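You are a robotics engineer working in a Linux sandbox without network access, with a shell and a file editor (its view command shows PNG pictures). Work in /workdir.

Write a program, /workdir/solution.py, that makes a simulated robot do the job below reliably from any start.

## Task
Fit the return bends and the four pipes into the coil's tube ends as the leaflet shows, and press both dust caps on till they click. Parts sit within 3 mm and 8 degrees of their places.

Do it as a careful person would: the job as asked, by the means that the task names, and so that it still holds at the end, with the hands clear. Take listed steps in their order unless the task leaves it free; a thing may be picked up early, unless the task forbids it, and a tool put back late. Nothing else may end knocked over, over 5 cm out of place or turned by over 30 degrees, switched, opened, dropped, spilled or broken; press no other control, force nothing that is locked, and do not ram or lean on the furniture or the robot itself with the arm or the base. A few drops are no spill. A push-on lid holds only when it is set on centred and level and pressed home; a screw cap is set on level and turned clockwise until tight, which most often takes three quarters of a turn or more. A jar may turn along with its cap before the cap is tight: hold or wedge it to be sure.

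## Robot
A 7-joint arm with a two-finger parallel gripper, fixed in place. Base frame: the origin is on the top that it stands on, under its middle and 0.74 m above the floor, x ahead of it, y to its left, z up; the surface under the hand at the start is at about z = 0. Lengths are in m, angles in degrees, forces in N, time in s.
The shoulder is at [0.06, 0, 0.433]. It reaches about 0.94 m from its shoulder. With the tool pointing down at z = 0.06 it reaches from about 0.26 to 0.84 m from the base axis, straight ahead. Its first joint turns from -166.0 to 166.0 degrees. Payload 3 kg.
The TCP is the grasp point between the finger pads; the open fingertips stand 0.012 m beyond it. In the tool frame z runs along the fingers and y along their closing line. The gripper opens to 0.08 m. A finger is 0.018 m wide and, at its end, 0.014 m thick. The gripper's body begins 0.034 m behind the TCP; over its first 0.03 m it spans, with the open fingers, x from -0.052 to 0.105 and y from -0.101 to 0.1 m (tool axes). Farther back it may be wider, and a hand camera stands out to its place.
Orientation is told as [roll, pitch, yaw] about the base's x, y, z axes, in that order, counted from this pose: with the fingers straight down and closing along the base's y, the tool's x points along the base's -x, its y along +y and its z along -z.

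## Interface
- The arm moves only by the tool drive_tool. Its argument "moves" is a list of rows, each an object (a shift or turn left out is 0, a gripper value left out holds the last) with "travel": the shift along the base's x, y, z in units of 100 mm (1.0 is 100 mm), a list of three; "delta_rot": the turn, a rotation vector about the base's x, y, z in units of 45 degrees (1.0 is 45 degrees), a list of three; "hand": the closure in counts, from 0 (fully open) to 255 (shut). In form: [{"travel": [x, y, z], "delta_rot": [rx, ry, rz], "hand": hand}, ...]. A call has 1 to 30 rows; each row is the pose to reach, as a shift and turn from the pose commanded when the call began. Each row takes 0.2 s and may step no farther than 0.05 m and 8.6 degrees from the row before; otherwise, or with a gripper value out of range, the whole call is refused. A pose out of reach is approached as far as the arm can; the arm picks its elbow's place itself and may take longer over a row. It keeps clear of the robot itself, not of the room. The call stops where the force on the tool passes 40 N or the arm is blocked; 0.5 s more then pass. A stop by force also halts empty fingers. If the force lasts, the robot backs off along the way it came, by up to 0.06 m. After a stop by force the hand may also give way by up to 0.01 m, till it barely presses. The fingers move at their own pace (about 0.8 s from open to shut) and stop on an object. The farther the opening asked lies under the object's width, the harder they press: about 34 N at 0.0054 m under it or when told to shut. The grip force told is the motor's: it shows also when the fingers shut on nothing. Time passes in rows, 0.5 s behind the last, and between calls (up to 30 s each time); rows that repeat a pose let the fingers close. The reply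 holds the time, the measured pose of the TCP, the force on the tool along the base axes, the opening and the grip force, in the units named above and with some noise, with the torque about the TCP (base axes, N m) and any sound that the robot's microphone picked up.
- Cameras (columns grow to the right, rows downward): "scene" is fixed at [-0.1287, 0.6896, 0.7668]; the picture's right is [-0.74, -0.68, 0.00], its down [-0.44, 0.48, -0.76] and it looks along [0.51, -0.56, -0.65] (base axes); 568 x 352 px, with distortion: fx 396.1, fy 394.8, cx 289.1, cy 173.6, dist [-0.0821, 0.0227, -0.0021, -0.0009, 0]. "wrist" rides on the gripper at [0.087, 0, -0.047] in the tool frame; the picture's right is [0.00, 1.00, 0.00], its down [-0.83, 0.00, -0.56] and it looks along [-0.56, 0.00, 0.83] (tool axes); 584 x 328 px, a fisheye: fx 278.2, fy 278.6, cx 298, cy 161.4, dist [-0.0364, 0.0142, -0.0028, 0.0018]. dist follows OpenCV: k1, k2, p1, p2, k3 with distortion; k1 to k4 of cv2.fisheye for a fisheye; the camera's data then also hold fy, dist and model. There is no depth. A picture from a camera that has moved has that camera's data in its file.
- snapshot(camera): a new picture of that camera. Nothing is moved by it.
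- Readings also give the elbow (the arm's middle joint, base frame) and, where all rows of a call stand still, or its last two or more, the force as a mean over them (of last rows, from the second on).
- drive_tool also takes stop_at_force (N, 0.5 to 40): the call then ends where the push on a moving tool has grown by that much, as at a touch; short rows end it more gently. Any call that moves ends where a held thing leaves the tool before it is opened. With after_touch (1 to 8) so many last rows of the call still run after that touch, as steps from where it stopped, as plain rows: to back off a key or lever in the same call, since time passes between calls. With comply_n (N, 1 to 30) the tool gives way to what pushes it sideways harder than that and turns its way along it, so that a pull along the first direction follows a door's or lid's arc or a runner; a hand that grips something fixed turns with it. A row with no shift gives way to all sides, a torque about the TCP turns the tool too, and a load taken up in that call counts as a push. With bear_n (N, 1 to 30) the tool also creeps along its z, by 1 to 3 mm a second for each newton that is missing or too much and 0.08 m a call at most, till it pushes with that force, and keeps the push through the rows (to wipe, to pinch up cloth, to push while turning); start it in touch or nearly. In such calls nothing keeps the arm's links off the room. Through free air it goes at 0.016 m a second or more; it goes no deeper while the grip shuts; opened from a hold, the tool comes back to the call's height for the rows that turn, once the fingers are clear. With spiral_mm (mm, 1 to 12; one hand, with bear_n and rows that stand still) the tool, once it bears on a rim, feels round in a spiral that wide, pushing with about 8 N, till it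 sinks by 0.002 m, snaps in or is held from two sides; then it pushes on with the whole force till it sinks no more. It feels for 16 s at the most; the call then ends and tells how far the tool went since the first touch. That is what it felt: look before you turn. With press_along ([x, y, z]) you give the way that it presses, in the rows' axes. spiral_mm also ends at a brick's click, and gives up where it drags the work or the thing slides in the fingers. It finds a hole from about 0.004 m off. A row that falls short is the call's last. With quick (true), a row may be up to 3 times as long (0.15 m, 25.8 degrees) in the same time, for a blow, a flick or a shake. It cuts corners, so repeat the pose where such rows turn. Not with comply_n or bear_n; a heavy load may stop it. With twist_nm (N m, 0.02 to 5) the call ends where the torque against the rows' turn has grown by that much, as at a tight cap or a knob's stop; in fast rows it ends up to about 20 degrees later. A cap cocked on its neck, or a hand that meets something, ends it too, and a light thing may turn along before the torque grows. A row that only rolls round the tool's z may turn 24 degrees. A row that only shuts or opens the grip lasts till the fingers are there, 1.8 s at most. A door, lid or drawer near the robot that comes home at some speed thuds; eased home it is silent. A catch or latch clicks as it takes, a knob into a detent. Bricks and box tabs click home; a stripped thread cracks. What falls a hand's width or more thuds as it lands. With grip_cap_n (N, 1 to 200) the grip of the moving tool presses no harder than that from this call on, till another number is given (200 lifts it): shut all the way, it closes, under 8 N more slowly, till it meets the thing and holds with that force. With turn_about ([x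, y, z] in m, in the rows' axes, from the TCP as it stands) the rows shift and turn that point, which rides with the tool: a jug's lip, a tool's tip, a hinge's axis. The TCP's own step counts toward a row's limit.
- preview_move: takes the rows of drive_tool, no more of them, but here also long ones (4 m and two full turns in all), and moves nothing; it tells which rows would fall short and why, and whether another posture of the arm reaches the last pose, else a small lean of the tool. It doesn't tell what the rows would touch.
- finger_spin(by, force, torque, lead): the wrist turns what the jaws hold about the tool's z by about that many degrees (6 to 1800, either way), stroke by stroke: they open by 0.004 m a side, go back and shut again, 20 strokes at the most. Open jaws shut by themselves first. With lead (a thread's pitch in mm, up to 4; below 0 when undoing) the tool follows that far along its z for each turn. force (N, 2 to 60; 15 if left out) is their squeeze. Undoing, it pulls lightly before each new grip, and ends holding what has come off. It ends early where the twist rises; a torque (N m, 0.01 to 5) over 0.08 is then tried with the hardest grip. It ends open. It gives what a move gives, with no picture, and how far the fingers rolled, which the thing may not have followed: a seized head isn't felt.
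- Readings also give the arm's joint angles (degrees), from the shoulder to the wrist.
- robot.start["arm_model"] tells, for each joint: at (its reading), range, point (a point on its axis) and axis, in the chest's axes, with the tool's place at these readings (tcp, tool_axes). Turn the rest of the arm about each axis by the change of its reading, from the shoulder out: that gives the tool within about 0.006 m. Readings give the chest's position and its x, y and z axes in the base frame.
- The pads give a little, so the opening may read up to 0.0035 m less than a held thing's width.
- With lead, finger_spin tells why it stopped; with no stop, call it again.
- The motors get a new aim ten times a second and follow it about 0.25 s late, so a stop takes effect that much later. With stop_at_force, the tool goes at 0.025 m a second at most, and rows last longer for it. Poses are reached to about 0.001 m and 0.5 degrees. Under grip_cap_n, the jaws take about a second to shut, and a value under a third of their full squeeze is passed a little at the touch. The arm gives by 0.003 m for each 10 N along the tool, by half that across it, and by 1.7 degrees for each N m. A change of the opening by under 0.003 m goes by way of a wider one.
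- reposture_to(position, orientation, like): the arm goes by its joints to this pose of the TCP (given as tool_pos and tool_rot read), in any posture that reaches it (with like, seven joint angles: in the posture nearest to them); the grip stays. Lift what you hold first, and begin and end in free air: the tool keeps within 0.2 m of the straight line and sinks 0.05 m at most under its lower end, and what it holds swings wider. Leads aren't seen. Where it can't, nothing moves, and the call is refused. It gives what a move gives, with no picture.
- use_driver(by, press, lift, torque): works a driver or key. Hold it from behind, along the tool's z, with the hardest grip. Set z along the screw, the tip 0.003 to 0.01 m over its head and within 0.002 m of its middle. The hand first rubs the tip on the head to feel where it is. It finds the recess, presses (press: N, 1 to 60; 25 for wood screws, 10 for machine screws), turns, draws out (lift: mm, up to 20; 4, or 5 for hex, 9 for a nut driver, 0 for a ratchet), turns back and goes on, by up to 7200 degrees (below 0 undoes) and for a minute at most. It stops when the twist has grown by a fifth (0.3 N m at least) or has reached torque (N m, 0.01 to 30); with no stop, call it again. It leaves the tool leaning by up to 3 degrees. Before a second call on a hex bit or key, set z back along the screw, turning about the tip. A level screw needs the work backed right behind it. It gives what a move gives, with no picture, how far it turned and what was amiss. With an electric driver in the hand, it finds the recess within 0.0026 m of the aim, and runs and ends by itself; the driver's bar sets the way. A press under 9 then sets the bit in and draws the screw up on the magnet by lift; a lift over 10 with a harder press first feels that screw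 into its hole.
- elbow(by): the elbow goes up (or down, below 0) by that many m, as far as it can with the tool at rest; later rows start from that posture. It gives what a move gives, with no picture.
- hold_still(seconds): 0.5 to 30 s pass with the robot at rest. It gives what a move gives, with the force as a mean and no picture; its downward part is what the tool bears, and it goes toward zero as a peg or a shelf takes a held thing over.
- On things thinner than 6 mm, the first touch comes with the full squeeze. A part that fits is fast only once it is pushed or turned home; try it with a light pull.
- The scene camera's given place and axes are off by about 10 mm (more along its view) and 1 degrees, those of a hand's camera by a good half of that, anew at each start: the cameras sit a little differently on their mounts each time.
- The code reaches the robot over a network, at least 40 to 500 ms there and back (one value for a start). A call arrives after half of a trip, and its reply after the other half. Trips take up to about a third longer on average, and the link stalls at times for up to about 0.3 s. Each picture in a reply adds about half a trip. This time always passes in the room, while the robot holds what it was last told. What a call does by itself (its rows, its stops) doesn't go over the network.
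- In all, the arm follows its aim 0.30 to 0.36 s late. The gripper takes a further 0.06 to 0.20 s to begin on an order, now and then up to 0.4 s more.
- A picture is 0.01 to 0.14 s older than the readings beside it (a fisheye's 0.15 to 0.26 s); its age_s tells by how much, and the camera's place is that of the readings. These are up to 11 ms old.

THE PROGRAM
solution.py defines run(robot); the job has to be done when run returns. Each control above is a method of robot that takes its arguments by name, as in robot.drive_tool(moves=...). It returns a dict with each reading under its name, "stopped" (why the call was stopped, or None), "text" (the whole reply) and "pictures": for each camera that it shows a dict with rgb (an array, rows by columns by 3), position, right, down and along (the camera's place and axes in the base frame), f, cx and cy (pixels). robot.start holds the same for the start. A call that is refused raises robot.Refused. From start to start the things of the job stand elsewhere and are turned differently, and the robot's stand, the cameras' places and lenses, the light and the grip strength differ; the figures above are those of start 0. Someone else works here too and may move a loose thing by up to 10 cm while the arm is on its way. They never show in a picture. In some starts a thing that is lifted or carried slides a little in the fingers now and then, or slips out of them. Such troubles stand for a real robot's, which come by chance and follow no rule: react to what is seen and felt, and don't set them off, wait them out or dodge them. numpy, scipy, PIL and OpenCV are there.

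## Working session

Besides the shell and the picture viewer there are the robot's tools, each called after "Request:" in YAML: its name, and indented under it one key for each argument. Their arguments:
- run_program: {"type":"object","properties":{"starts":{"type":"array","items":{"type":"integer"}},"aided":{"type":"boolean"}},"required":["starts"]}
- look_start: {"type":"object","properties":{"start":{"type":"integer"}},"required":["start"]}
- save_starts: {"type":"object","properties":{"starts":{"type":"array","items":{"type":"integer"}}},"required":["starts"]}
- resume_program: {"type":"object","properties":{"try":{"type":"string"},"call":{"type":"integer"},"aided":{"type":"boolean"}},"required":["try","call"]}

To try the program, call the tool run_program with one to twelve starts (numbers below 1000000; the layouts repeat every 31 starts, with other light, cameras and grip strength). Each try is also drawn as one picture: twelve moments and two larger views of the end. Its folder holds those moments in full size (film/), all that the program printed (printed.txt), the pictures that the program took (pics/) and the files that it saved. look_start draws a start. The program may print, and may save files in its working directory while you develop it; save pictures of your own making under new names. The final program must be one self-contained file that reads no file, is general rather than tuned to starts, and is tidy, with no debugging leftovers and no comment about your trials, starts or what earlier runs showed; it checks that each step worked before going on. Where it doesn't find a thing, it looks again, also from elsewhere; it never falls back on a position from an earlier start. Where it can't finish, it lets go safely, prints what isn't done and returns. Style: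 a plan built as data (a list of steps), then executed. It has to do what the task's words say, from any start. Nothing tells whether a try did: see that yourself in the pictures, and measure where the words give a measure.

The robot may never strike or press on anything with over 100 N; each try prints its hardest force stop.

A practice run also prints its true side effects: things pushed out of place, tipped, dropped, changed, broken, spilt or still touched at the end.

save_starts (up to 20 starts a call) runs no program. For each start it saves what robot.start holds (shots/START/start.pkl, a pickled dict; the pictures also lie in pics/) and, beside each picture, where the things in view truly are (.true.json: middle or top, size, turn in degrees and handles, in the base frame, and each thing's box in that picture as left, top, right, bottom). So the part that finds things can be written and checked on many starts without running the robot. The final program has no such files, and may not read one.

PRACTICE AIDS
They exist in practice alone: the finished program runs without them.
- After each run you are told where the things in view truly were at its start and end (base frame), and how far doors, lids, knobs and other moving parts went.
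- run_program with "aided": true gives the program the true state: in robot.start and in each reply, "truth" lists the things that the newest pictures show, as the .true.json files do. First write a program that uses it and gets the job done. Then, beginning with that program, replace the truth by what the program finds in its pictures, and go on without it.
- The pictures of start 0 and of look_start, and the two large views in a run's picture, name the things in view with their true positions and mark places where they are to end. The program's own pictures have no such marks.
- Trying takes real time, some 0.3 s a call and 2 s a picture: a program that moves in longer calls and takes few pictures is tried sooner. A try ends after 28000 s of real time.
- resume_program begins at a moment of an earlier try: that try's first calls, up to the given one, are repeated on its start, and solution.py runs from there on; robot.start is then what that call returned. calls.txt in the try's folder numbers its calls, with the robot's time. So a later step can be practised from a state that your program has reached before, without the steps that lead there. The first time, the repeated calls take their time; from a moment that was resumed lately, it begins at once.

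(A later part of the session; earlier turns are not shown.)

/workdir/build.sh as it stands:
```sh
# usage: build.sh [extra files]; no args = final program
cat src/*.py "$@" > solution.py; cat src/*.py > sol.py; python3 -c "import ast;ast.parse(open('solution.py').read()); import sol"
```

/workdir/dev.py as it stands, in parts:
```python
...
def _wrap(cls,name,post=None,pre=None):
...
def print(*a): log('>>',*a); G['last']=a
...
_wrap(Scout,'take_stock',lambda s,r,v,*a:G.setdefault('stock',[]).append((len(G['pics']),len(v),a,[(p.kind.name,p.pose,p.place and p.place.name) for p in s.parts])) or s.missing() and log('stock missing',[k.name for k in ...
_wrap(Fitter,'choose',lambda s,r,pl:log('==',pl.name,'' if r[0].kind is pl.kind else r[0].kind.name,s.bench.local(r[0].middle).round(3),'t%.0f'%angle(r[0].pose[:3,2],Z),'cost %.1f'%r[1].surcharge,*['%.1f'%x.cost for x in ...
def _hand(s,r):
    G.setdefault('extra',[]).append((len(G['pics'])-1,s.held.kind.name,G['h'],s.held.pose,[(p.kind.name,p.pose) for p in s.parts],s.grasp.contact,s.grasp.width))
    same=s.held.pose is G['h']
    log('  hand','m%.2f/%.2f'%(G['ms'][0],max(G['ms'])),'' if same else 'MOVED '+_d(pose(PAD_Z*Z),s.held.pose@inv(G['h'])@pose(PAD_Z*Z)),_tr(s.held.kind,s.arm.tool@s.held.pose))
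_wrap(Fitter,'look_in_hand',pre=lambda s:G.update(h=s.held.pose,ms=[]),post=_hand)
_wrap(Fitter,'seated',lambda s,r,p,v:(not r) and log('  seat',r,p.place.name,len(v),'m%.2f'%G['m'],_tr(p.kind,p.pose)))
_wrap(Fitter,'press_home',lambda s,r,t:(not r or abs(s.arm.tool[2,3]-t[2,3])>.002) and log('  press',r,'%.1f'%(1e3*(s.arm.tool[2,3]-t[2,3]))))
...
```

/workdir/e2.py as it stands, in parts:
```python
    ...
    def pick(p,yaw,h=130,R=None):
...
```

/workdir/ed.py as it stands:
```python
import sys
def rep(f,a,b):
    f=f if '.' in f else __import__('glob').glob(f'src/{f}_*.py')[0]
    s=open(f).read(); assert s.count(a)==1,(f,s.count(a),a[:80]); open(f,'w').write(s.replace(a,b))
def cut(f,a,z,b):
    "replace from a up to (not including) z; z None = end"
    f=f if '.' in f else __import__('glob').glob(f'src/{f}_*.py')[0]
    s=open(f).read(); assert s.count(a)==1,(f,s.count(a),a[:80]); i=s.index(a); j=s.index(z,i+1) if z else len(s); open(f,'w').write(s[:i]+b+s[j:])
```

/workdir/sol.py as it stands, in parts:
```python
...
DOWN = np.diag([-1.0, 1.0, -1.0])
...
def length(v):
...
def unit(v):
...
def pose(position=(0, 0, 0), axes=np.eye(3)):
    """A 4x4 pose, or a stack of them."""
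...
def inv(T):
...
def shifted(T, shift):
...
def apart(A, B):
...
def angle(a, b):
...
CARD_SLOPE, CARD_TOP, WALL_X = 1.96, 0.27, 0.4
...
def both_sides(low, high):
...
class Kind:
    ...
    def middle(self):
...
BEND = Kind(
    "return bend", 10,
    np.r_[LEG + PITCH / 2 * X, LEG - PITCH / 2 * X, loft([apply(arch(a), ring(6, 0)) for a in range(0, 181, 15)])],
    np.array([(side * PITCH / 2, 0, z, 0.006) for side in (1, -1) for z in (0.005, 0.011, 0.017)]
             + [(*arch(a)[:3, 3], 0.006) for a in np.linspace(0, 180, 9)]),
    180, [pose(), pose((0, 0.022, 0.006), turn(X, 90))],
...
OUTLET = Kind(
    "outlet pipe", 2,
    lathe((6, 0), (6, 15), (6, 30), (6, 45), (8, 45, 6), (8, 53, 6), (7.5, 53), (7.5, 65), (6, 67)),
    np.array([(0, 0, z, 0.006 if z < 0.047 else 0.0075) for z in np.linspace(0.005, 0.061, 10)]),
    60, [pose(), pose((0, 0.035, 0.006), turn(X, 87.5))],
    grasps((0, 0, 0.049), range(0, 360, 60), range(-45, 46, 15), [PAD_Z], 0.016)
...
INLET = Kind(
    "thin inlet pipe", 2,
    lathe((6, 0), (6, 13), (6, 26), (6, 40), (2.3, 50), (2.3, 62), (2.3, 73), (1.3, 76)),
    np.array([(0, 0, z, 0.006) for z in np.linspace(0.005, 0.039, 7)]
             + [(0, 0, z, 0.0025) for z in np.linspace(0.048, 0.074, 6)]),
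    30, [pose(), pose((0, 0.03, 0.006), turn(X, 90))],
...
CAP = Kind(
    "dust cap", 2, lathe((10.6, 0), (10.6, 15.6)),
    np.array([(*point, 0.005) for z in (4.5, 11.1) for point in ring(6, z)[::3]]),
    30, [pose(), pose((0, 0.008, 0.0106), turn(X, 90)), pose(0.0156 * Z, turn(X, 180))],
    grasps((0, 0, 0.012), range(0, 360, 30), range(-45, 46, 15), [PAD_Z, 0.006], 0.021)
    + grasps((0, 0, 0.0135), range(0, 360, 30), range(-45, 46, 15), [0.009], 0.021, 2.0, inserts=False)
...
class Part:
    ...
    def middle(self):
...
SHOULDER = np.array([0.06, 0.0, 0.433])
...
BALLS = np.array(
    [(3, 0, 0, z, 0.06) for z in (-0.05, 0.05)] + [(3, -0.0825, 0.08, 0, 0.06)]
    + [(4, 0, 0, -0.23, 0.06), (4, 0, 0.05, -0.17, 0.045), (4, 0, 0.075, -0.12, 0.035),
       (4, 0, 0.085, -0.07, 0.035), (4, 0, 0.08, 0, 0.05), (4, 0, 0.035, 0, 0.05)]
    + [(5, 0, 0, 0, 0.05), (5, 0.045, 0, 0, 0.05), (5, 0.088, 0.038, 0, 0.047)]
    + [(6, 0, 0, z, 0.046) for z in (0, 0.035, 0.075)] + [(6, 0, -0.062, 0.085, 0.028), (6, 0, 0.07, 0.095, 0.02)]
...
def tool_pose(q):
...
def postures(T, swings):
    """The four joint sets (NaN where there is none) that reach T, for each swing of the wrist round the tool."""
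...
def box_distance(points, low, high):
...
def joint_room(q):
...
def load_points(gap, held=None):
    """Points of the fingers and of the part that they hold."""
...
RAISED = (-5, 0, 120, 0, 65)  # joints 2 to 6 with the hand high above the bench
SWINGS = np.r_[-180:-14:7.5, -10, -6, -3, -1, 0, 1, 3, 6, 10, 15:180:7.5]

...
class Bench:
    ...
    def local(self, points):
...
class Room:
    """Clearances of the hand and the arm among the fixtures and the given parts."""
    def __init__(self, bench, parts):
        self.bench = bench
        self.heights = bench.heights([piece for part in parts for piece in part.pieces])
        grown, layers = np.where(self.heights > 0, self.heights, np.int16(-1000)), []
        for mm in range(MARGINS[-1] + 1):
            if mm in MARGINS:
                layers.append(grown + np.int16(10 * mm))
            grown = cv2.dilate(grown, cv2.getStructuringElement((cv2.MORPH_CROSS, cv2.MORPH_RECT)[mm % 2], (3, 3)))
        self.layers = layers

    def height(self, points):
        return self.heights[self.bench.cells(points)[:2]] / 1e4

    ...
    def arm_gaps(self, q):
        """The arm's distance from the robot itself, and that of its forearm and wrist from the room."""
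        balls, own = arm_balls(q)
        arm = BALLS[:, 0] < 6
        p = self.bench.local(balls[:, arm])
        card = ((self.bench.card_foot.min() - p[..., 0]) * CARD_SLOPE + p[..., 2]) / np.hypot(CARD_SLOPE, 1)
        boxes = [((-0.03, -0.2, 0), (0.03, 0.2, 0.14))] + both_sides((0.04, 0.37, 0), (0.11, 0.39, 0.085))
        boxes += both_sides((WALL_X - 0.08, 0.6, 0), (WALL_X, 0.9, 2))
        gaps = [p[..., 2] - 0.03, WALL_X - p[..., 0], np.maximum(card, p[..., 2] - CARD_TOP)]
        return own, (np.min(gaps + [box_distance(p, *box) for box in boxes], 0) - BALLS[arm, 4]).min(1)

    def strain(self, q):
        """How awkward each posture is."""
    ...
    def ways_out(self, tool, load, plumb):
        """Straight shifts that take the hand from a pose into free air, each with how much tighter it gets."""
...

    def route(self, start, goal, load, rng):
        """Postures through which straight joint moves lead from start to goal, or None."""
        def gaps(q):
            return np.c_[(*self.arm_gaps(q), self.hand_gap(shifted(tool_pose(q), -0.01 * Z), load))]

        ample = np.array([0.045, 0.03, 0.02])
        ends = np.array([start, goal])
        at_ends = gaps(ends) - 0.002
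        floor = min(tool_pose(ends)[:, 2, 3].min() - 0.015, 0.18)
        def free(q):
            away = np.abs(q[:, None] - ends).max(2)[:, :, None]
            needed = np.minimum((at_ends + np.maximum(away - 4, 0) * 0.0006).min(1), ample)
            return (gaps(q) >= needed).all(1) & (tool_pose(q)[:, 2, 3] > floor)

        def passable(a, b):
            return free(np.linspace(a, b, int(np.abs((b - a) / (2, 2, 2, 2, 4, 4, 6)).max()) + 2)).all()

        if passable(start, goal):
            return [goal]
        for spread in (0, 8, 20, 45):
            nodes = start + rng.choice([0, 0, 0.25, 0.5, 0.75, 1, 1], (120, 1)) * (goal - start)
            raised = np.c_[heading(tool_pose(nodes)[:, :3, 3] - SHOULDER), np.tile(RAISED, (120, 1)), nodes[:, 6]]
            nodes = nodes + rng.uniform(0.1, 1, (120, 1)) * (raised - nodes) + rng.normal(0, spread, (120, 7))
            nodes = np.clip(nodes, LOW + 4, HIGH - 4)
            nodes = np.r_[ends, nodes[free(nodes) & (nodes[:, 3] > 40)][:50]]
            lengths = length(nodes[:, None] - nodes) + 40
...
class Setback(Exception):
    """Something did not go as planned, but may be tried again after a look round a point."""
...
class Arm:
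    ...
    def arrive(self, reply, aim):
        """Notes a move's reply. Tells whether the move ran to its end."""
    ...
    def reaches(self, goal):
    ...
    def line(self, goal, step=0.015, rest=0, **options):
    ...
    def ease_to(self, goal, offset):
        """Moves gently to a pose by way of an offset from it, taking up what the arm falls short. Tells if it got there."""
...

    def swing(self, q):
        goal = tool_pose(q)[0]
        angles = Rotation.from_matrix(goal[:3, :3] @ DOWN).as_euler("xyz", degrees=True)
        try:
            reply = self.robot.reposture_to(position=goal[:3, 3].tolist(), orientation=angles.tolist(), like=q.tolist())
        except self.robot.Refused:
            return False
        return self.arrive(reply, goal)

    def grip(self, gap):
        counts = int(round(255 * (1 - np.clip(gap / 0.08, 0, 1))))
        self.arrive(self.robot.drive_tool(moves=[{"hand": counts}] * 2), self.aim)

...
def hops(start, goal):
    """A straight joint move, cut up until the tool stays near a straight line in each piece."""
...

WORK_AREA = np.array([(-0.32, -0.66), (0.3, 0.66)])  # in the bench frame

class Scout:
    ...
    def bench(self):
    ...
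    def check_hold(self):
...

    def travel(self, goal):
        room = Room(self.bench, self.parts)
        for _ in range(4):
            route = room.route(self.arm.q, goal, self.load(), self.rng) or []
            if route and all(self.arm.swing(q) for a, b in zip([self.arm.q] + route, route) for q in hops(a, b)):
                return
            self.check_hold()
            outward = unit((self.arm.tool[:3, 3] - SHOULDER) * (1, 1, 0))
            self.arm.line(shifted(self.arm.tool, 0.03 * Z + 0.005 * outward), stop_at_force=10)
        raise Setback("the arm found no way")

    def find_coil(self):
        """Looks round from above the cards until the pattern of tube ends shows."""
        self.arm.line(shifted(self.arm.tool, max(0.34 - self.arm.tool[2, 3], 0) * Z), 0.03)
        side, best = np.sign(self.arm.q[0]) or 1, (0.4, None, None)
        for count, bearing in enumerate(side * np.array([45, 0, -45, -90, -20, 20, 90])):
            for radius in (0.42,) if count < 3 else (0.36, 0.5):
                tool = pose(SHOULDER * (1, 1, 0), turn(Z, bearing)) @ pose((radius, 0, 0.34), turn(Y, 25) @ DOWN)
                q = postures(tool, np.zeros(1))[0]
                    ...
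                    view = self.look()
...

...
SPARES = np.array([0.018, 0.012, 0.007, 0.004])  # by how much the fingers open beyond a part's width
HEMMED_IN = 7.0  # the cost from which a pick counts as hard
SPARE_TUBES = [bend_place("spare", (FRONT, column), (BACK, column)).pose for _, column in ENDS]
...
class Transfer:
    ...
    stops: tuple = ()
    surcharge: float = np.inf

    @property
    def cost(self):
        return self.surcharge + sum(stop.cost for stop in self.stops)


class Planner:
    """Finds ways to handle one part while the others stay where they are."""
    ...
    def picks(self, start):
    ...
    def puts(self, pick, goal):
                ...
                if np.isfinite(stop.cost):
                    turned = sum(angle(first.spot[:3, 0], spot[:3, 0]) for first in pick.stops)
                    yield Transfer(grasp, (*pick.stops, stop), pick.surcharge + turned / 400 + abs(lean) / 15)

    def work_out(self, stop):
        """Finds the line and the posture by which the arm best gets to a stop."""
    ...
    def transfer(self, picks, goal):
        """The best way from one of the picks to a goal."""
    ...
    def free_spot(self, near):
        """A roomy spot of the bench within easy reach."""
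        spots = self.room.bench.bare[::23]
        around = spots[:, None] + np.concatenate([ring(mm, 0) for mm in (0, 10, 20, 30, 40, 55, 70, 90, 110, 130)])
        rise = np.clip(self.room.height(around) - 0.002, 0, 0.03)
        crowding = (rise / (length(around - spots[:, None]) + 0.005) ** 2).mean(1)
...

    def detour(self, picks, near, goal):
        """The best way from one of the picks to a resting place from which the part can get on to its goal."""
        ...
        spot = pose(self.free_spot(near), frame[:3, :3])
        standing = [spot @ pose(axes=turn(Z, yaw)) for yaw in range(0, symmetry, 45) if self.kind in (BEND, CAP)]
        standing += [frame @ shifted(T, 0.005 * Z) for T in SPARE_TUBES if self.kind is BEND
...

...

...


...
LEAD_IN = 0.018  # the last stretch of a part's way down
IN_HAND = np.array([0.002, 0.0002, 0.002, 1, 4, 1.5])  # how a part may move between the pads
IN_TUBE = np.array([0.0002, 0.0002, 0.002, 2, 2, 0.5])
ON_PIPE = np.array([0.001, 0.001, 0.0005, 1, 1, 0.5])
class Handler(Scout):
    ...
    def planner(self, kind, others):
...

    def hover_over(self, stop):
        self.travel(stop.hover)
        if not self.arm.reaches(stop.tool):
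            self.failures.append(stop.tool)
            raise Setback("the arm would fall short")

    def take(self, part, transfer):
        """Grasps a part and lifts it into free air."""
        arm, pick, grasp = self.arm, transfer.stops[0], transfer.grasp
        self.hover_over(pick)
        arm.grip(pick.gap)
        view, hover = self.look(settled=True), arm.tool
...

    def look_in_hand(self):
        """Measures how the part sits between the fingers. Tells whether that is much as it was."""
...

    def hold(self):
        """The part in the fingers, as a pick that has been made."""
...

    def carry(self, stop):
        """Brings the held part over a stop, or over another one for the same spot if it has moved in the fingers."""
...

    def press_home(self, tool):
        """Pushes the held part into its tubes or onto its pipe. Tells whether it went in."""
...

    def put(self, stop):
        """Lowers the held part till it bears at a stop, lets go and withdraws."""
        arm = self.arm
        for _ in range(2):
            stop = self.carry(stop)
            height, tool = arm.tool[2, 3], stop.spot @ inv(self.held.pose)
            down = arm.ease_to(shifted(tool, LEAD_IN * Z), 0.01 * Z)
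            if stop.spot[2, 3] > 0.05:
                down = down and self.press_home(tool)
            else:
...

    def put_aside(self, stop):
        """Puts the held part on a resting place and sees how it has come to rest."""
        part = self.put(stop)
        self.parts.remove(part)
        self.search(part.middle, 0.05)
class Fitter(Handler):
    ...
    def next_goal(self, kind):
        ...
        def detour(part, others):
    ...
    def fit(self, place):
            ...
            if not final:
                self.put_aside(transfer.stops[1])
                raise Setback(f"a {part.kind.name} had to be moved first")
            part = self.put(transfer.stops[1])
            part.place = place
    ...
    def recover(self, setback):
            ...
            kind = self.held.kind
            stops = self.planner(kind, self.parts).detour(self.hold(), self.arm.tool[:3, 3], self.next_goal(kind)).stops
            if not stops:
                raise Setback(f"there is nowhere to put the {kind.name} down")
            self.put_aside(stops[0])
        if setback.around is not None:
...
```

```bash
cd /workdir && cp -r src src_ctx3 && cat > e3.py <<'EOF'
from ed import *
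# --- swing with bisection
cut('f','    def swing(self, q):','    def grip(self','''    def swing(self, q, halvings=3):
        """Goes by the joints to a posture, in shorter pieces where the robot refuses a long one."""
        goal = tool_pose(q)[0]
        angles = Rotation.from_matrix(goal[:3, :3] @ DOWN).as_euler("xyz", degrees=True)
        try:
            reply = self.robot.reposture_to(position=goal[:3, 3].tolist(), orientation=angles.tolist(), like=q.tolist())
        except self.robot.Refused:
            return halvings > 0 and all(self.swing(piece, halvings - 1) for piece in ((self.q + q) / 2, q))
        return self.arrive(reply, goal)

''')
cut('g','    def travel(self, goal):','    def find_coil','''    def travel(self, goal):
        room = Room(self.bench, self.parts)
        for tried in range(4):
            route = room.route(self.arm.q, goal, self.load(), self.rng, direct=not tried)
            if route and all(self.arm.swing(q) for a, b in zip([self.arm.q] + route, route) for q in hops(a, b)):
                return self.check_hold()
            self.check_hold()
            if not route:
                outward = unit((self.arm.tool[:3, 3] - SHOULDER) * (1, 1, 0))
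                self.arm.line(shifted(self.arm.tool, 0.02 * Z + 0.005 * outward), stop_at_force=10)
        raise Setback("the arm found no way")

''')
rep('d','def route(self, start, goal, load, rng):','def route(self, start, goal, load, rng, direct):')
rep('d','        if passable(start, goal):','        if direct and passable(start, goal):')
rep('g','WORK_AREA = np.array([(-0.32, -0.66), (0.3, 0.66)])','WORK_AREA = np.array([(-0.42, -0.66), (0.3, 0.66)])')
# --- put re-planned with the actual hold, no in-hand estimate
cut('i','    def look_in_hand(self):','    def hold(self):','')
rep('i','IN_HAND = np.array([0.002, 0.0002, 0.002, 1, 4, 1.5])  # how a part may move between the pads\n','')
cut('i','    def carry(self, stop):','    def press_home','''    def carry(self, goal):
        """Brings the held part over a goal. Gives the stop at which it is to be let go."""
        for _ in range(4):
            for stop in self.planner(self.held.kind, self.parts).transfer(self.hold(), goal).stops:
                if self.hover_over(stop):
                    return stop
        raise Setback(f"the {self.held.kind.name} cannot be put there as it is held")

''')
cut('i','    def hover_over(self, stop):','    def take(self','''    def hover_over(self, stop):
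        """Goes to where the line to a stop begins. Tells whether the arm can follow that line."""
        self.travel(stop.hover)
        if self.arm.reaches(stop.tool):
            return True
        self.failures.append(stop.tool)
        return False

''')
rep('i','''        self.hover_over(pick)
''','''        if not self.hover_over(pick):
            raise Setback(f"the arm would fall short of the {part.kind.name}")
''')
rep('i','''    def put(self, stop):
        """Lowers the held part till it bears at a stop, lets go and withdraws."""''','''    def put(self, goal):
        """Lowers the held part till it bears at a goal, lets go and withdraws."""''')
rep('i','''            stop = self.carry(stop)
            height, tool = arm.tool[2, 3], stop.spot @ inv(self.held.pose)
            down = arm.ease_to(shifted(tool, LEAD_IN * Z), 0.01 * Z)
            if stop.spot[2, 3] > 0.05:
                down = down and self.press_home(tool)''','''            stop = self.carry(goal)
            height = arm.tool[2, 3]
            down = arm.ease_to(shifted(stop.tool, LEAD_IN * Z), 0.01 * Z)
            if goal[2, 3] > 0.05:
                down = down and self.press_home(stop.tool)''')
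rep('i','''    def put_aside(self, stop):''','''    def put_aside(self, rest):''')
rep('i','''        part = self.put(stop)
        self.parts.remove(part)''','''        part = self.put(rest)
        self.parts.remove(part)''')
rep('i','self.put_aside(transfer.stops[1])','self.put_aside(transfer.goal)')
rep('i','self.put(transfer.stops[1])','self.put(transfer.goal)')
rep('i','''            stops = self.planner(kind, self.parts).detour(self.hold(), self.arm.tool[:3, 3], self.next_goal(kind)).stops
            if not stops:
                raise Setback(f"there is nowhere to put the {kind.name} down")
            self.put_aside(stops[0])''','''            rest = self.planner(kind, self.parts).detour(self.hold(), self.arm.tool[:3, 3], self.next_goal(kind)).goal
            if rest is None:
                raise Setback(f"there is nowhere to put the {kind.name} down")
            self.put_aside(rest)''')
rep('h','''    surcharge: float = np.inf

''','''    surcharge: float = np.inf
    goal: np.ndarray = None

''')
rep('h','''                    turned = sum(angle(first.spot[:3, 0], spot[:3, 0]) for first in pick.stops)
                    yield Transfer(grasp, (*pick.stops, stop), pick.surcharge + turned / 400 + abs(lean) / 15)''','''                    turned = sum(apart(first.tool, stop.tool)[1] for first in pick.stops)
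                    yield Transfer(grasp, (*pick.stops, stop), pick.surcharge + turned / 400 + abs(lean) / 15, goal)''')
rep('h',''' for yaw in range(0, symmetry, 45) if self.kind in (BEND, CAP)]''',''' for yaw in range(0, symmetry, 45)]''')
rep('h','''        spots = self.room.bench.bare[::23]
''','''        spots = self.room.bench.bare[::23]
        spots = spots[box_distance(self.room.bench.local(spots), *RESTING_AREA) == 0]
''')
rep('h','HEMMED_IN = 7.0','RESTING_AREA = ((-0.22, -0.52, -1), (0.2, 0.52, 1))  # in the bench frame\nHEMMED_IN = 7.0')
s=open('dev.py').read()
i=s.index('def _hand(s,r):'); j=s.index("_wrap(Fitter,'seated'")
s=s[:i]+s[j:]
s=s.replace("s.bench.local(r[1].stops[1].spot[:3,3])","s.bench.local(r[1].goal[:3,3])")
open('dev.py','w').write(s)
EOF
python3 e3.py && sh build.sh dev.py && cat > t8.py <<'EOF'
from dl import *
d=load('16_22'); b=d['cam'].bench; near=np.array([0,0,0,130,0,50,0.]); rng=np.random.default_rng(0)
for K,gi in ((OUTLET,11),(INLET,13)):
  p=[p for p in d['P'] if p.kind is K and p.middle[0]>.7][0]; print(p.pose[:3], b.local(p.middle), length((p.middle-SHOULDER)))
  pl=Planner(b,K,[o for o in d['P'] if o is not p and not (K is INLET and o.kind is OUTLET)],near,[],rng); pk=list(pl.picks(p.pose))
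  for t in pk:
    s=t.stops[0]; q=postures(s.tool,SWINGS).reshape(-1,7); q=q[joint_room(q)>.8]
    if len(q):
        st=pl.room.strain(q); own,room=pl.room.arm_gaps(q)
        load=load_points(s.gap,Part(K,inv(s.tool)@s.spot)); w=list(pl.room.ways_out(s.tool,load,True))
        c=t.cost; pl.work_out(s)
        print('%.1f'%c,s.tool[:3,2].round(2),s.tool[:3,0].round(2),len(q),'q4 %.0f'%q[:,3].max(),'strain %.1f'%st.min(),'room %.3f'%room.max(),[(round(a,1),round(x[2],3)) for a,x in w],'%.1f'%t.cost)
EOF
python3 t8.py
```

```text
[[-0.0001  1.      0.      0.83  ]
 [-1.     -0.0001  0.     -0.3999]
 [ 0.      0.      1.      0.0063]] [0.1    0.38   0.0421] 0.9514859030804274
2.7 [ 0.5  -0.29 -0.82] [-0.71  0.41 -0.57] 12 q4 39 strain inf room 0.006 [(np.float64(0.0), np.float64(0.06))] inf
4.2 [ 0.61 -0.35 -0.71] [-0.61  0.35 -0.71] 16 q4 45 strain inf room -0.023 [(np.float64(0.0), np.float64(0.06))] inf
2.7 [ 0.5  -0.29 -0.82] [ 0.71 -0.41  0.57] 12 q4 39 strain inf room 0.006 [(np.float64(0.0), np.float64(0.06))] inf
4.2 [ 0.61 -0.35 -0.71] [ 0.61 -0.35  0.71] 16 q4 45 strain inf room -0.023 [(np.float64(0.0), np.float64(0.06))] inf
4.4 [ 0.71 -0.41 -0.57] [ 0.5  -0.29  0.82] 14 q4 39 strain inf room -0.050 [(np.float64(0.0), np.float64(0.06))] inf
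6.2 [ 0.35 -0.61 -0.71] [-0.35  0.61 -0.71] 10 q4 38 strain inf room -0.004 [(np.float64(0.0), np.float64(0.06))] inf
6.2 [ 0.35 -0.61 -0.71] [ 0.35 -0.61  0.71] 10 q4 38 strain inf room -0.004 [(np.float64(0.0), np.float64(0.06))] inf
[[-0.0001  1.     -0.0016  0.8298]
 [-1.     -0.0001  0.0023 -0.3507]
 [ 0.0023  0.0016  1.      0.0051]] [0.0507 0.3798 0.0319] 0.9360270907197452
1.5 [ 0.25 -0.43 -0.86] [-0.43  0.75 -0.5 ] 5 q4 29 strain inf room 0.026 [(np.float64(0.0), np.float64(0.06))] inf
0.8 [ 0.43 -0.25 -0.86] [-0.75  0.43 -0.5 ] 12 q4 44 strain inf room 0.001 [(np.float64(0.0), np.float64(0.06))] inf
1.5 [ 0.43 -0.25 -0.86] [-0.75  0.43 -0.5 ] 14 q4 47 strain 4.9 room 0.012 [(np.float64(0.0), np.float64(0.06))] 6.5
0.8 [ 0.5  -0.   -0.87] [-0.87 -0.   -0.5 ] 15 q4 37 strain inf room 0.011 [(np.float64(0.0), np.float64(0.06))] inf
1.5 [ 0.5  -0.   -0.87] [-0.87 -0.   -0.5 ] 17 q4 42 strain 4.5 room 0.014 [(np.float64(0.0), np.float64(0.06))] 6.2
1.4 [ 0.25 -0.43 -0.86] [ 0.43 -0.75  0.5 ] 5 q4 29 strain inf room 0.026 [(np.float64(0.0), np.float64(0.06))] inf
1.0 [ 0.35 -0.61 -0.71] [ 0.35 -0.61  0.71] 12 q4 44 strain inf room -0.003 [(np.float64(0.0), np.float64(0.06))] inf
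1.7 [ 0.35 -0.61 -0.71] [ 0.35 -0.61  0.71] 13 q4 48 strain inf room 0.003 [(np.float64(0.0), np.float64(0.06))] inf
2.2 [ 0.41 -0.71 -0.57] [ 0.29 -0.49  0.82] 6 q4 46 strain inf room -0.013 [(np.float64(0.0), np.float64(0.06))] inf
2.0 [ 0.41 -0.71 -0.57] [ 0.29 -0.49  0.82] 7 q4 50 strain inf room -0.009 [(np.float64(0.0), np.float64(0.06))] inf
0.7 [ 0.43 -0.25 -0.86] [ 0.75 -0.43  0.5 ] 12 q4 44 strain inf room 0.001 [(np.float64(0.0), np.float64(0.06))] inf
1.4 [ 0.43 -0.25 -0.86] [ 0.75 -0.43  0.5 ] 14 q4 47 strain 4.9 room 0.012 [(np.float64(0.0), np.float64(0.06))] 6.6
1.0 [ 0.61 -0.36 -0.71] [ 0.61 -0.35  0.71] 17 q4 50 strain inf room -0.003 [(np.float64(0.0), np.float64(0.06))] inf
1.7 [ 0.61 -0.36 -0.71] [ 0.61 -0.35  0.71] 20 q4 53 strain inf room -0.003 [(np.float64(0.0), np.float64(0.06))] inf
2.2 [ 0.71 -0.41 -0.57] [ 0.5  -0.28  0.82] 20 q4 45 strain inf room -0.022 [(np.float64(0.0), np.float64(0.06))] inf
2.0 [ 0.71 -0.41 -0.57] [ 0.5  -0.28  0.82] 25 q4 49 strain inf room -0.011 [(np.float64(0.0), np.float64(0.06))] inf
0.7 [ 0.5  -0.   -0.87] [0.87 0.   0.5 ] 2 q4 35 strain inf room -0.006 [(np.float64(0.0), np.float64(0.06))] inf
1.4 [ 0.5  -0.   -0.87] [0.87 0.   0.5 ] 4 q4 41 strain inf room -0.002 [(np.float64(0.0), np.float64(0.06))] inf
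1.1 [ 0.71 -0.   -0.71] [0.71 0.   0.71] 7 q4 48 strain inf room -0.002 [(np.float64(0.0), np.float64(0.06))] inf
1.7 [ 0.71 -0.   -0.71] [0.71 0.   0.71] 8 q4 52 strain inf room -0.001 [(np.float64(0.0), np.float64(0.06))] inf
2.2 [ 0.82 -0.   -0.57] [0.57 0.   0.82] 13 q4 50 strain inf room -0.014 [(np.float64(0.0), np.float64(0.06))] inf
2.0 [ 0.82 -0.   -0.57] [0.57 0.   0.82] 24 q4 54 strain inf room -0.013 [(np.float64(0.0), np.float64(0.06))] inf
2.9 [ 0.64 -0.   -0.77] [0.77 0.   0.64] 7 q4 50 strain inf room -0.001 [(np.float64(0.0), np.float64(0.06))] inf
3.0 [ 0.71 -0.   -0.71] [0.71 0.   0.71] 8 q4 52 strain inf room -0.009 [(np.float64(0.0), np.float64(0.06))] inf
3.9 [ 0.77 -0.   -0.64] [0.64 0.   0.77] 19 q4 53 strain inf room -0.011 [(np.float64(0.0), np.float64(0.06))] inf
5.6 [ 0.82 -0.   -0.57] [0.57 0.   0.82] 14 q4 53 strain inf room -0.022 [(np.float64(0.0), np.float64(0.06))] inf
```

```bash
cd /workdir && cat > e3.py <<'EOF'
from ed import *
rep('d','''        boxes = [((-0.03, -0.2, 0), (0.03, 0.2, 0.14))] + both_sides((0.04, 0.37, 0), (0.11, 0.39, 0.085))
        boxes += both_sides((WALL_X - 0.08, 0.6, 0), (WALL_X, 0.9, 2))
''','')
rep('d','for box in boxes], 0) - BALLS[arm, 4])','for box in self.tall], 0) - BALLS[arm, 4])')
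rep('d','''        self.layers = layers
''','''        self.layers = layers
        pipes = [bench.local(part.pieces).reshape(-1, 3) for part in parts if part.kind is not BEND]
        self.tall = TALL_THINGS + [(points.min(0), points.max(0)) for points in pipes]
''')
rep('d','SWINGS =','''TALL_THINGS = [((-0.03, -0.2, 0), (0.03, 0.2, 0.108))] + both_sides((WALL_X - 0.08, 0.6, 0), (WALL_X, 0.9, 2))
SWINGS =''')
EOF
python3 e3.py && sh build.sh dev.py && python3 t8.py | grep -v 'inf$'; cat off.py hard.py wide.py
```

```text
[[-0.0001  1.      0.      0.83  ]
 [-1.     -0.0001  0.     -0.3999]
 [ 0.      0.      1.      0.0063]] [0.1    0.38   0.0421] 0.9514859030804274
2.7 [ 0.5  -0.29 -0.82] [-0.71  0.41 -0.57] 12 q4 39 strain 2.5 room 0.036 [(np.float64(0.0), np.float64(0.06))] 5.3
2.7 [ 0.5  -0.29 -0.82] [ 0.71 -0.41  0.57] 12 q4 39 strain 2.5 room 0.036 [(np.float64(0.0), np.float64(0.06))] 5.5
6.2 [ 0.35 -0.61 -0.71] [-0.35  0.61 -0.71] 10 q4 38 strain 4.3 room 0.018 [(np.float64(0.0), np.float64(0.06))] 10.6
6.2 [ 0.35 -0.61 -0.71] [ 0.35 -0.61  0.71] 10 q4 38 strain 4.3 room 0.018 [(np.float64(0.0), np.float64(0.06))] 10.7
[[-0.0001  1.     -0.0016  0.8298]
 [-1.     -0.0001  0.0023 -0.3507]
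 [ 0.0023  0.0016  1.      0.0051]] [0.0507 0.3798 0.0319] 0.9360270907197452
0.8 [ 0.43 -0.25 -0.86] [-0.75  0.43 -0.5 ] 12 q4 44 strain 2.7 room 0.028 [(np.float64(0.0), np.float64(0.06))] 3.6
1.5 [ 0.43 -0.25 -0.86] [-0.75  0.43 -0.5 ] 14 q4 47 strain 1.8 room 0.037 [(np.float64(0.0), np.float64(0.06))] 3.5
0.8 [ 0.5  -0.   -0.87] [-0.87 -0.   -0.5 ] 15 q4 37 strain 3.0 room 0.041 [(np.float64(0.0), np.float64(0.06))] 3.9
1.5 [ 0.5  -0.   -0.87] [-0.87 -0.   -0.5 ] 17 q4 42 strain 1.8 room 0.045 [(np.float64(0.0), np.float64(0.06))] 3.5
1.0 [ 0.35 -0.61 -0.71] [ 0.35 -0.61  0.71] 12 q4 44 strain 3.7 room 0.018 [(np.float64(0.0), np.float64(0.06))] 4.9
1.7 [ 0.35 -0.61 -0.71] [ 0.35 -0.61  0.71] 13 q4 48 strain 2.8 room 0.022 [(np.float64(0.0), np.float64(0.06))] 4.7
0.7 [ 0.43 -0.25 -0.86] [ 0.75 -0.43  0.5 ] 12 q4 44 strain 2.7 room 0.028 [(np.float64(0.0), np.float64(0.06))] 3.7
1.4 [ 0.43 -0.25 -0.86] [ 0.75 -0.43  0.5 ] 14 q4 47 strain 1.8 room 0.037 [(np.float64(0.0), np.float64(0.06))] 3.5
0.7 [ 0.5  -0.   -0.87] [0.87 0.   0.5 ] 2 q4 35 strain 4.2 room 0.025 [(np.float64(0.0), np.float64(0.06))] 5.2
1.4 [ 0.5  -0.   -0.87] [0.87 0.   0.5 ] 4 q4 41 strain 3.7 room 0.029 [(np.float64(0.0), np.float64(0.06))] 5.4
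1.1 [ 0.71 -0.   -0.71] [0.71 0.   0.71] 7 q4 48 strain 2.8 room 0.027 [(np.float64(0.0), np.float64(0.06))] 4.2
1.7 [ 0.71 -0.   -0.71] [0.71 0.   0.71] 8 q4 52 strain 1.9 room 0.029 [(np.float64(0.0), np.float64(0.06))] 3.8
2.2 [ 0.82 -0.   -0.57] [0.57 0.   0.82] 13 q4 50 strain 4.3 room 0.016 [(np.float64(0.0), np.float64(0.06))] 6.6
2.0 [ 0.82 -0.   -0.57] [0.57 0.   0.82] 24 q4 54 strain 3.2 room 0.018 [(np.float64(0.0), np.float64(0.06))] 5.4
2.9 [ 0.64 -0.   -0.77] [0.77 0.   0.64] 7 q4 50 strain 2.4 room 0.029 [(np.float64(0.0), np.float64(0.06))] 5.5
3.0 [ 0.71 -0.   -0.71] [0.71 0.   0.71] 8 q4 52 strain 2.7 room 0.021 [(np.float64(0.0), np.float64(0.06))] 5.8
3.9 [ 0.77 -0.   -0.64] [0.64 0.   0.77] 19 q4 53 strain 3.4 room 0.019 [(np.float64(0.0), np.float64(0.06))] 7.4
# offline layouts from truth
from dl import *
import lay
K={k.name:k for k in KINDS}
def layout(i):
    T=lay.things(i); o,R,L,b=lay.frame(T); F=pose((*o,0),turn(Z,heading(R[0])))@pose((-.05,0,0))
    foot=np.full(MAP_SIZE[1],.398); ys=MAP_CORNER[1]+np.arange(MAP_SIZE[1])/1000
    parts=[Part(k,F@pose(h)) for k,h in STAND_HOLES]
    for t in T:
        c=np.array(t['centre']); l=apply(inv(F),c)
        if t['name'] in('leaflet','circuit chart'): foot[np.abs(ys-l[1])<max(t['size'][:2])/2+.01]=.175
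        if t['name']=='dust cap': parts.append(Part(CAP,pose((*c[:2],0),F[:3,:3])))
        if t['name']=='return bend':
            C=[pose(c,turn(Z,t['yaw'])@turn(X if t['tilt']>40 else Y,s*t['tilt']))@pose(-.022*Z) for s in(1,-1)]
            rm=Room(Bench(F),[])
            C.sort(key=lambda T:np.maximum(rm.height(apply(T,BEND.pieces.reshape(-1,3)))-apply(T,BEND.pieces.reshape(-1,3))[:,2],0).sum())
            parts.append(Part(BEND,C[0]))
    bare=apply(F,grid(np.arange(-.25,.12,.004),np.arange(-.55,.55,.004),[0])); l=apply(inv(F),bare)
    bare=bare[(np.min([box_distance(l,*b) for b in FIXTURES],0)>.05)&(box_distance(bare,*PEDESTAL)>.05)]
    return Bench(F,foot,bare),parts
if __name__=='__main__':
  for i in map(int,sys.argv[1:]):
    b,parts=layout(i); near=np.array([0,0,0,130,0,50,0.]); t=time.time(); out=[]
    P=TUBE_PLACES+CAP_PLACES
    def late(p):
        k=max(j for j,pl in enumerate(P) if pl.kind is p.kind)
        return min(Planner(b,p.kind,[Part(pl.kind,b.frame@pl.pose) for pl in P[:k]]+[o for o in parts if KINDS.index(o.kind)>KINDS.index(p.kind)],near).transfer(p.pose,b.frame@P[k].pose).cost,15)
    L={p:late(p) for p in parts}
    for pl in P:
        goal=b.frame@pl.pose; loose=[p for p in parts if p.kind is pl.kind and not p.place]
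        if not loose: out.append('-'); parts.append(Part(pl.kind,goal,pl)); continue
        C=[(Planner(b,p.kind,[o for o in parts if o is not p],near).transfer(p.pose,goal),p) for p in loose]
        tr,p=min(C,key=lambda c:c[0].cost-1.2*L[c[1]])
        s='%.1f'%tr.cost
        if tr.cost>6:
            s+='(%s t%d r%.2f'%(b.local(p.middle)[:2].round(2),angle(p.pose[:3,2],Z),length((p.middle-SHOULDER)[:2]))
            if tr.stops: s+=' s%.1f %.1f %.1f'%(tr.surcharge,*[x.cost for x in tr.stops])
            else: s+=' detour %.1f'%Planner(b,p.kind,[o for o in parts if o is not p],near).detour(p.pose,goal).cost
            s+=')'
        out.append(s); p.pose,p.place=goal,pl
    print(i,'%ds'%(time.time()-t),*out,flush=True)
from wide import *
def show(b,t):
    if not t.stops: return 'NONE'
    s=t.stops[-1]; return 'cost %.1f s%.1f %s w%.0f -> %s t%d'%(t.cost,t.surcharge,[round(float(x.cost),1) for x in t.stops],t.grasp.width*1e3,b.local(s.spot[:3,3]).round(2),angle(s.spot[:3,2],Z))
if __name__=='__main__':
  for h in H[int(sys.argv[1])::2]:
    b,parts,p=get(*h); t=time.time()
    pl=Planner(b,p.kind,[o for o in parts if o.kind in(OUTLET,INLET)],near,[],rng); pk=pl.any_picks(p.pose); t1=time.time()-t
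    c=pl.cheapest(pk); goal=b.frame@[P for P in TUBE_PLACES+CAP_PLACES if P.kind is p.kind][-1].pose
    print(h[0],len(pk),'pick %.1f'%c.cost,c.stops and rotvec(pose(),inv(c.stops[0].tool)@p.pose@c.grasp.tool).round(),show(b,pl.detour(pk,p.middle,goal)),'%.0fs %.0fs'%(t1,time.time()-t),flush=True)
from off import *
near=np.array([0,0,0,130,0,50,0.]); rng=np.random.default_rng(0)
H=[(4,.05,.24),(5,-.09,-.17),(7,.04,-.18),(9,-.09,.09),(9,-.1,.15),(10,-.14,.07),(11,-.08,-.23,'11_11'),(13,-.12,.15),(14,-.05,-.12,'11_14'),(15,-.12,.25),(17,-.06,-.2,'11_17'),(22,.04,-.01),(26,-.11,-.13)]
def get(i,x,y,src=None):
    b,parts=layout(i)
    if src: d=load(src); b,parts=d['cam'].bench,d['P']
    p=min(parts,key=lambda p:length(b.local(p.middle)[:2]-(x,y)))
    return b,parts,p
def wide(i,x,y,src=None):
    b,parts,p=get(i,x,y,src)
    room=Room(b,[o for o in parts if o.kind in(OUTLET,INLET)]); R=[]; nh=0
    Gs=[g for g in p.kind.grasps if (p.pose@g.tool)[2,2]<-.3]
    for it in range(12):
        N=2000; k=rng.integers(len(Gs),size=N); T=np.array([g.tool for g in Gs])[k]; W=np.array([g.width for g in Gs])[k]
        j=np.c_[rng.uniform(-.005,.005,N),np.zeros(N),rng.uniform(-.002,.001,N),np.zeros(N),rng.uniform(-.2,.2,N),np.zeros(N)]
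        r=np.c_[np.zeros((N,3)),rng.normal(0,.25,N),np.zeros(N),rng.normal(0,.3,N)]
        tools=nudged(nudged(p.pose@T,j)@pose(.007*Z),r)@pose(-.007*Z)
        balls=apply(inv(tools)@p.pose,p.kind.balls[:,:3]); rad=p.kind.balls[:,3]
        d2=np.maximum(np.abs(balls[...,0])-.009,0)**2+np.maximum(balls[...,2]-.012,0)**2
        ext=np.where(d2<rad**2,np.abs(balls[...,1])+np.sqrt(np.maximum(rad**2-d2,0)),0); ext=np.where((W[:,None]<.013)&(ext>.03),0,ext).max(1)
        gap=np.maximum(2*ext,W)+.004
        ok=np.isfinite(room.finger_cost(tools,gap)); idx=np.flatnonzero(ok)
        idx=idx[np.isfinite(room.body_cost(tools[idx]))] if len(idx) else idx
        nh+=len(idx)
        for n in idx[:150]:
            q=postures(tools[n],SWINGS).reshape(-1,7); q=q[joint_room(q)>1]
            if len(q):
                own,rm=room.arm_gaps(q); m=np.minimum(own,rm); a=m.argmax()
                R.append((m[a],own[a],np.degrees(length(r[n])),W[n],np.degrees(r[n,[3,5]]).round(),(j[n,0]*1e3).round(),tools[n][:3,2].round(2),tools[n][:3,0].round(2),q[a].round()))
    print(i,p.kind.name,p.middle.round(3),'x',p.pose[:3,0].round(2),'z',p.pose[:3,2].round(2),'coil',b.frame[:2,3].round(2),round(heading(b.frame[:3,0])),'hand',nh,'arm',[sum(r[0]>t for r in R) for t in(0,.006,.012,.02)])
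    for r in sorted(R,key=lambda r:r[2]/10-min(r[0],.014)*500)[:2]: print('    %.3f %.3f'%r[:2],*r[3:])
if __name__=='__main__':
  for h in H[int(sys.argv[1])::2]: wide(*h)
```

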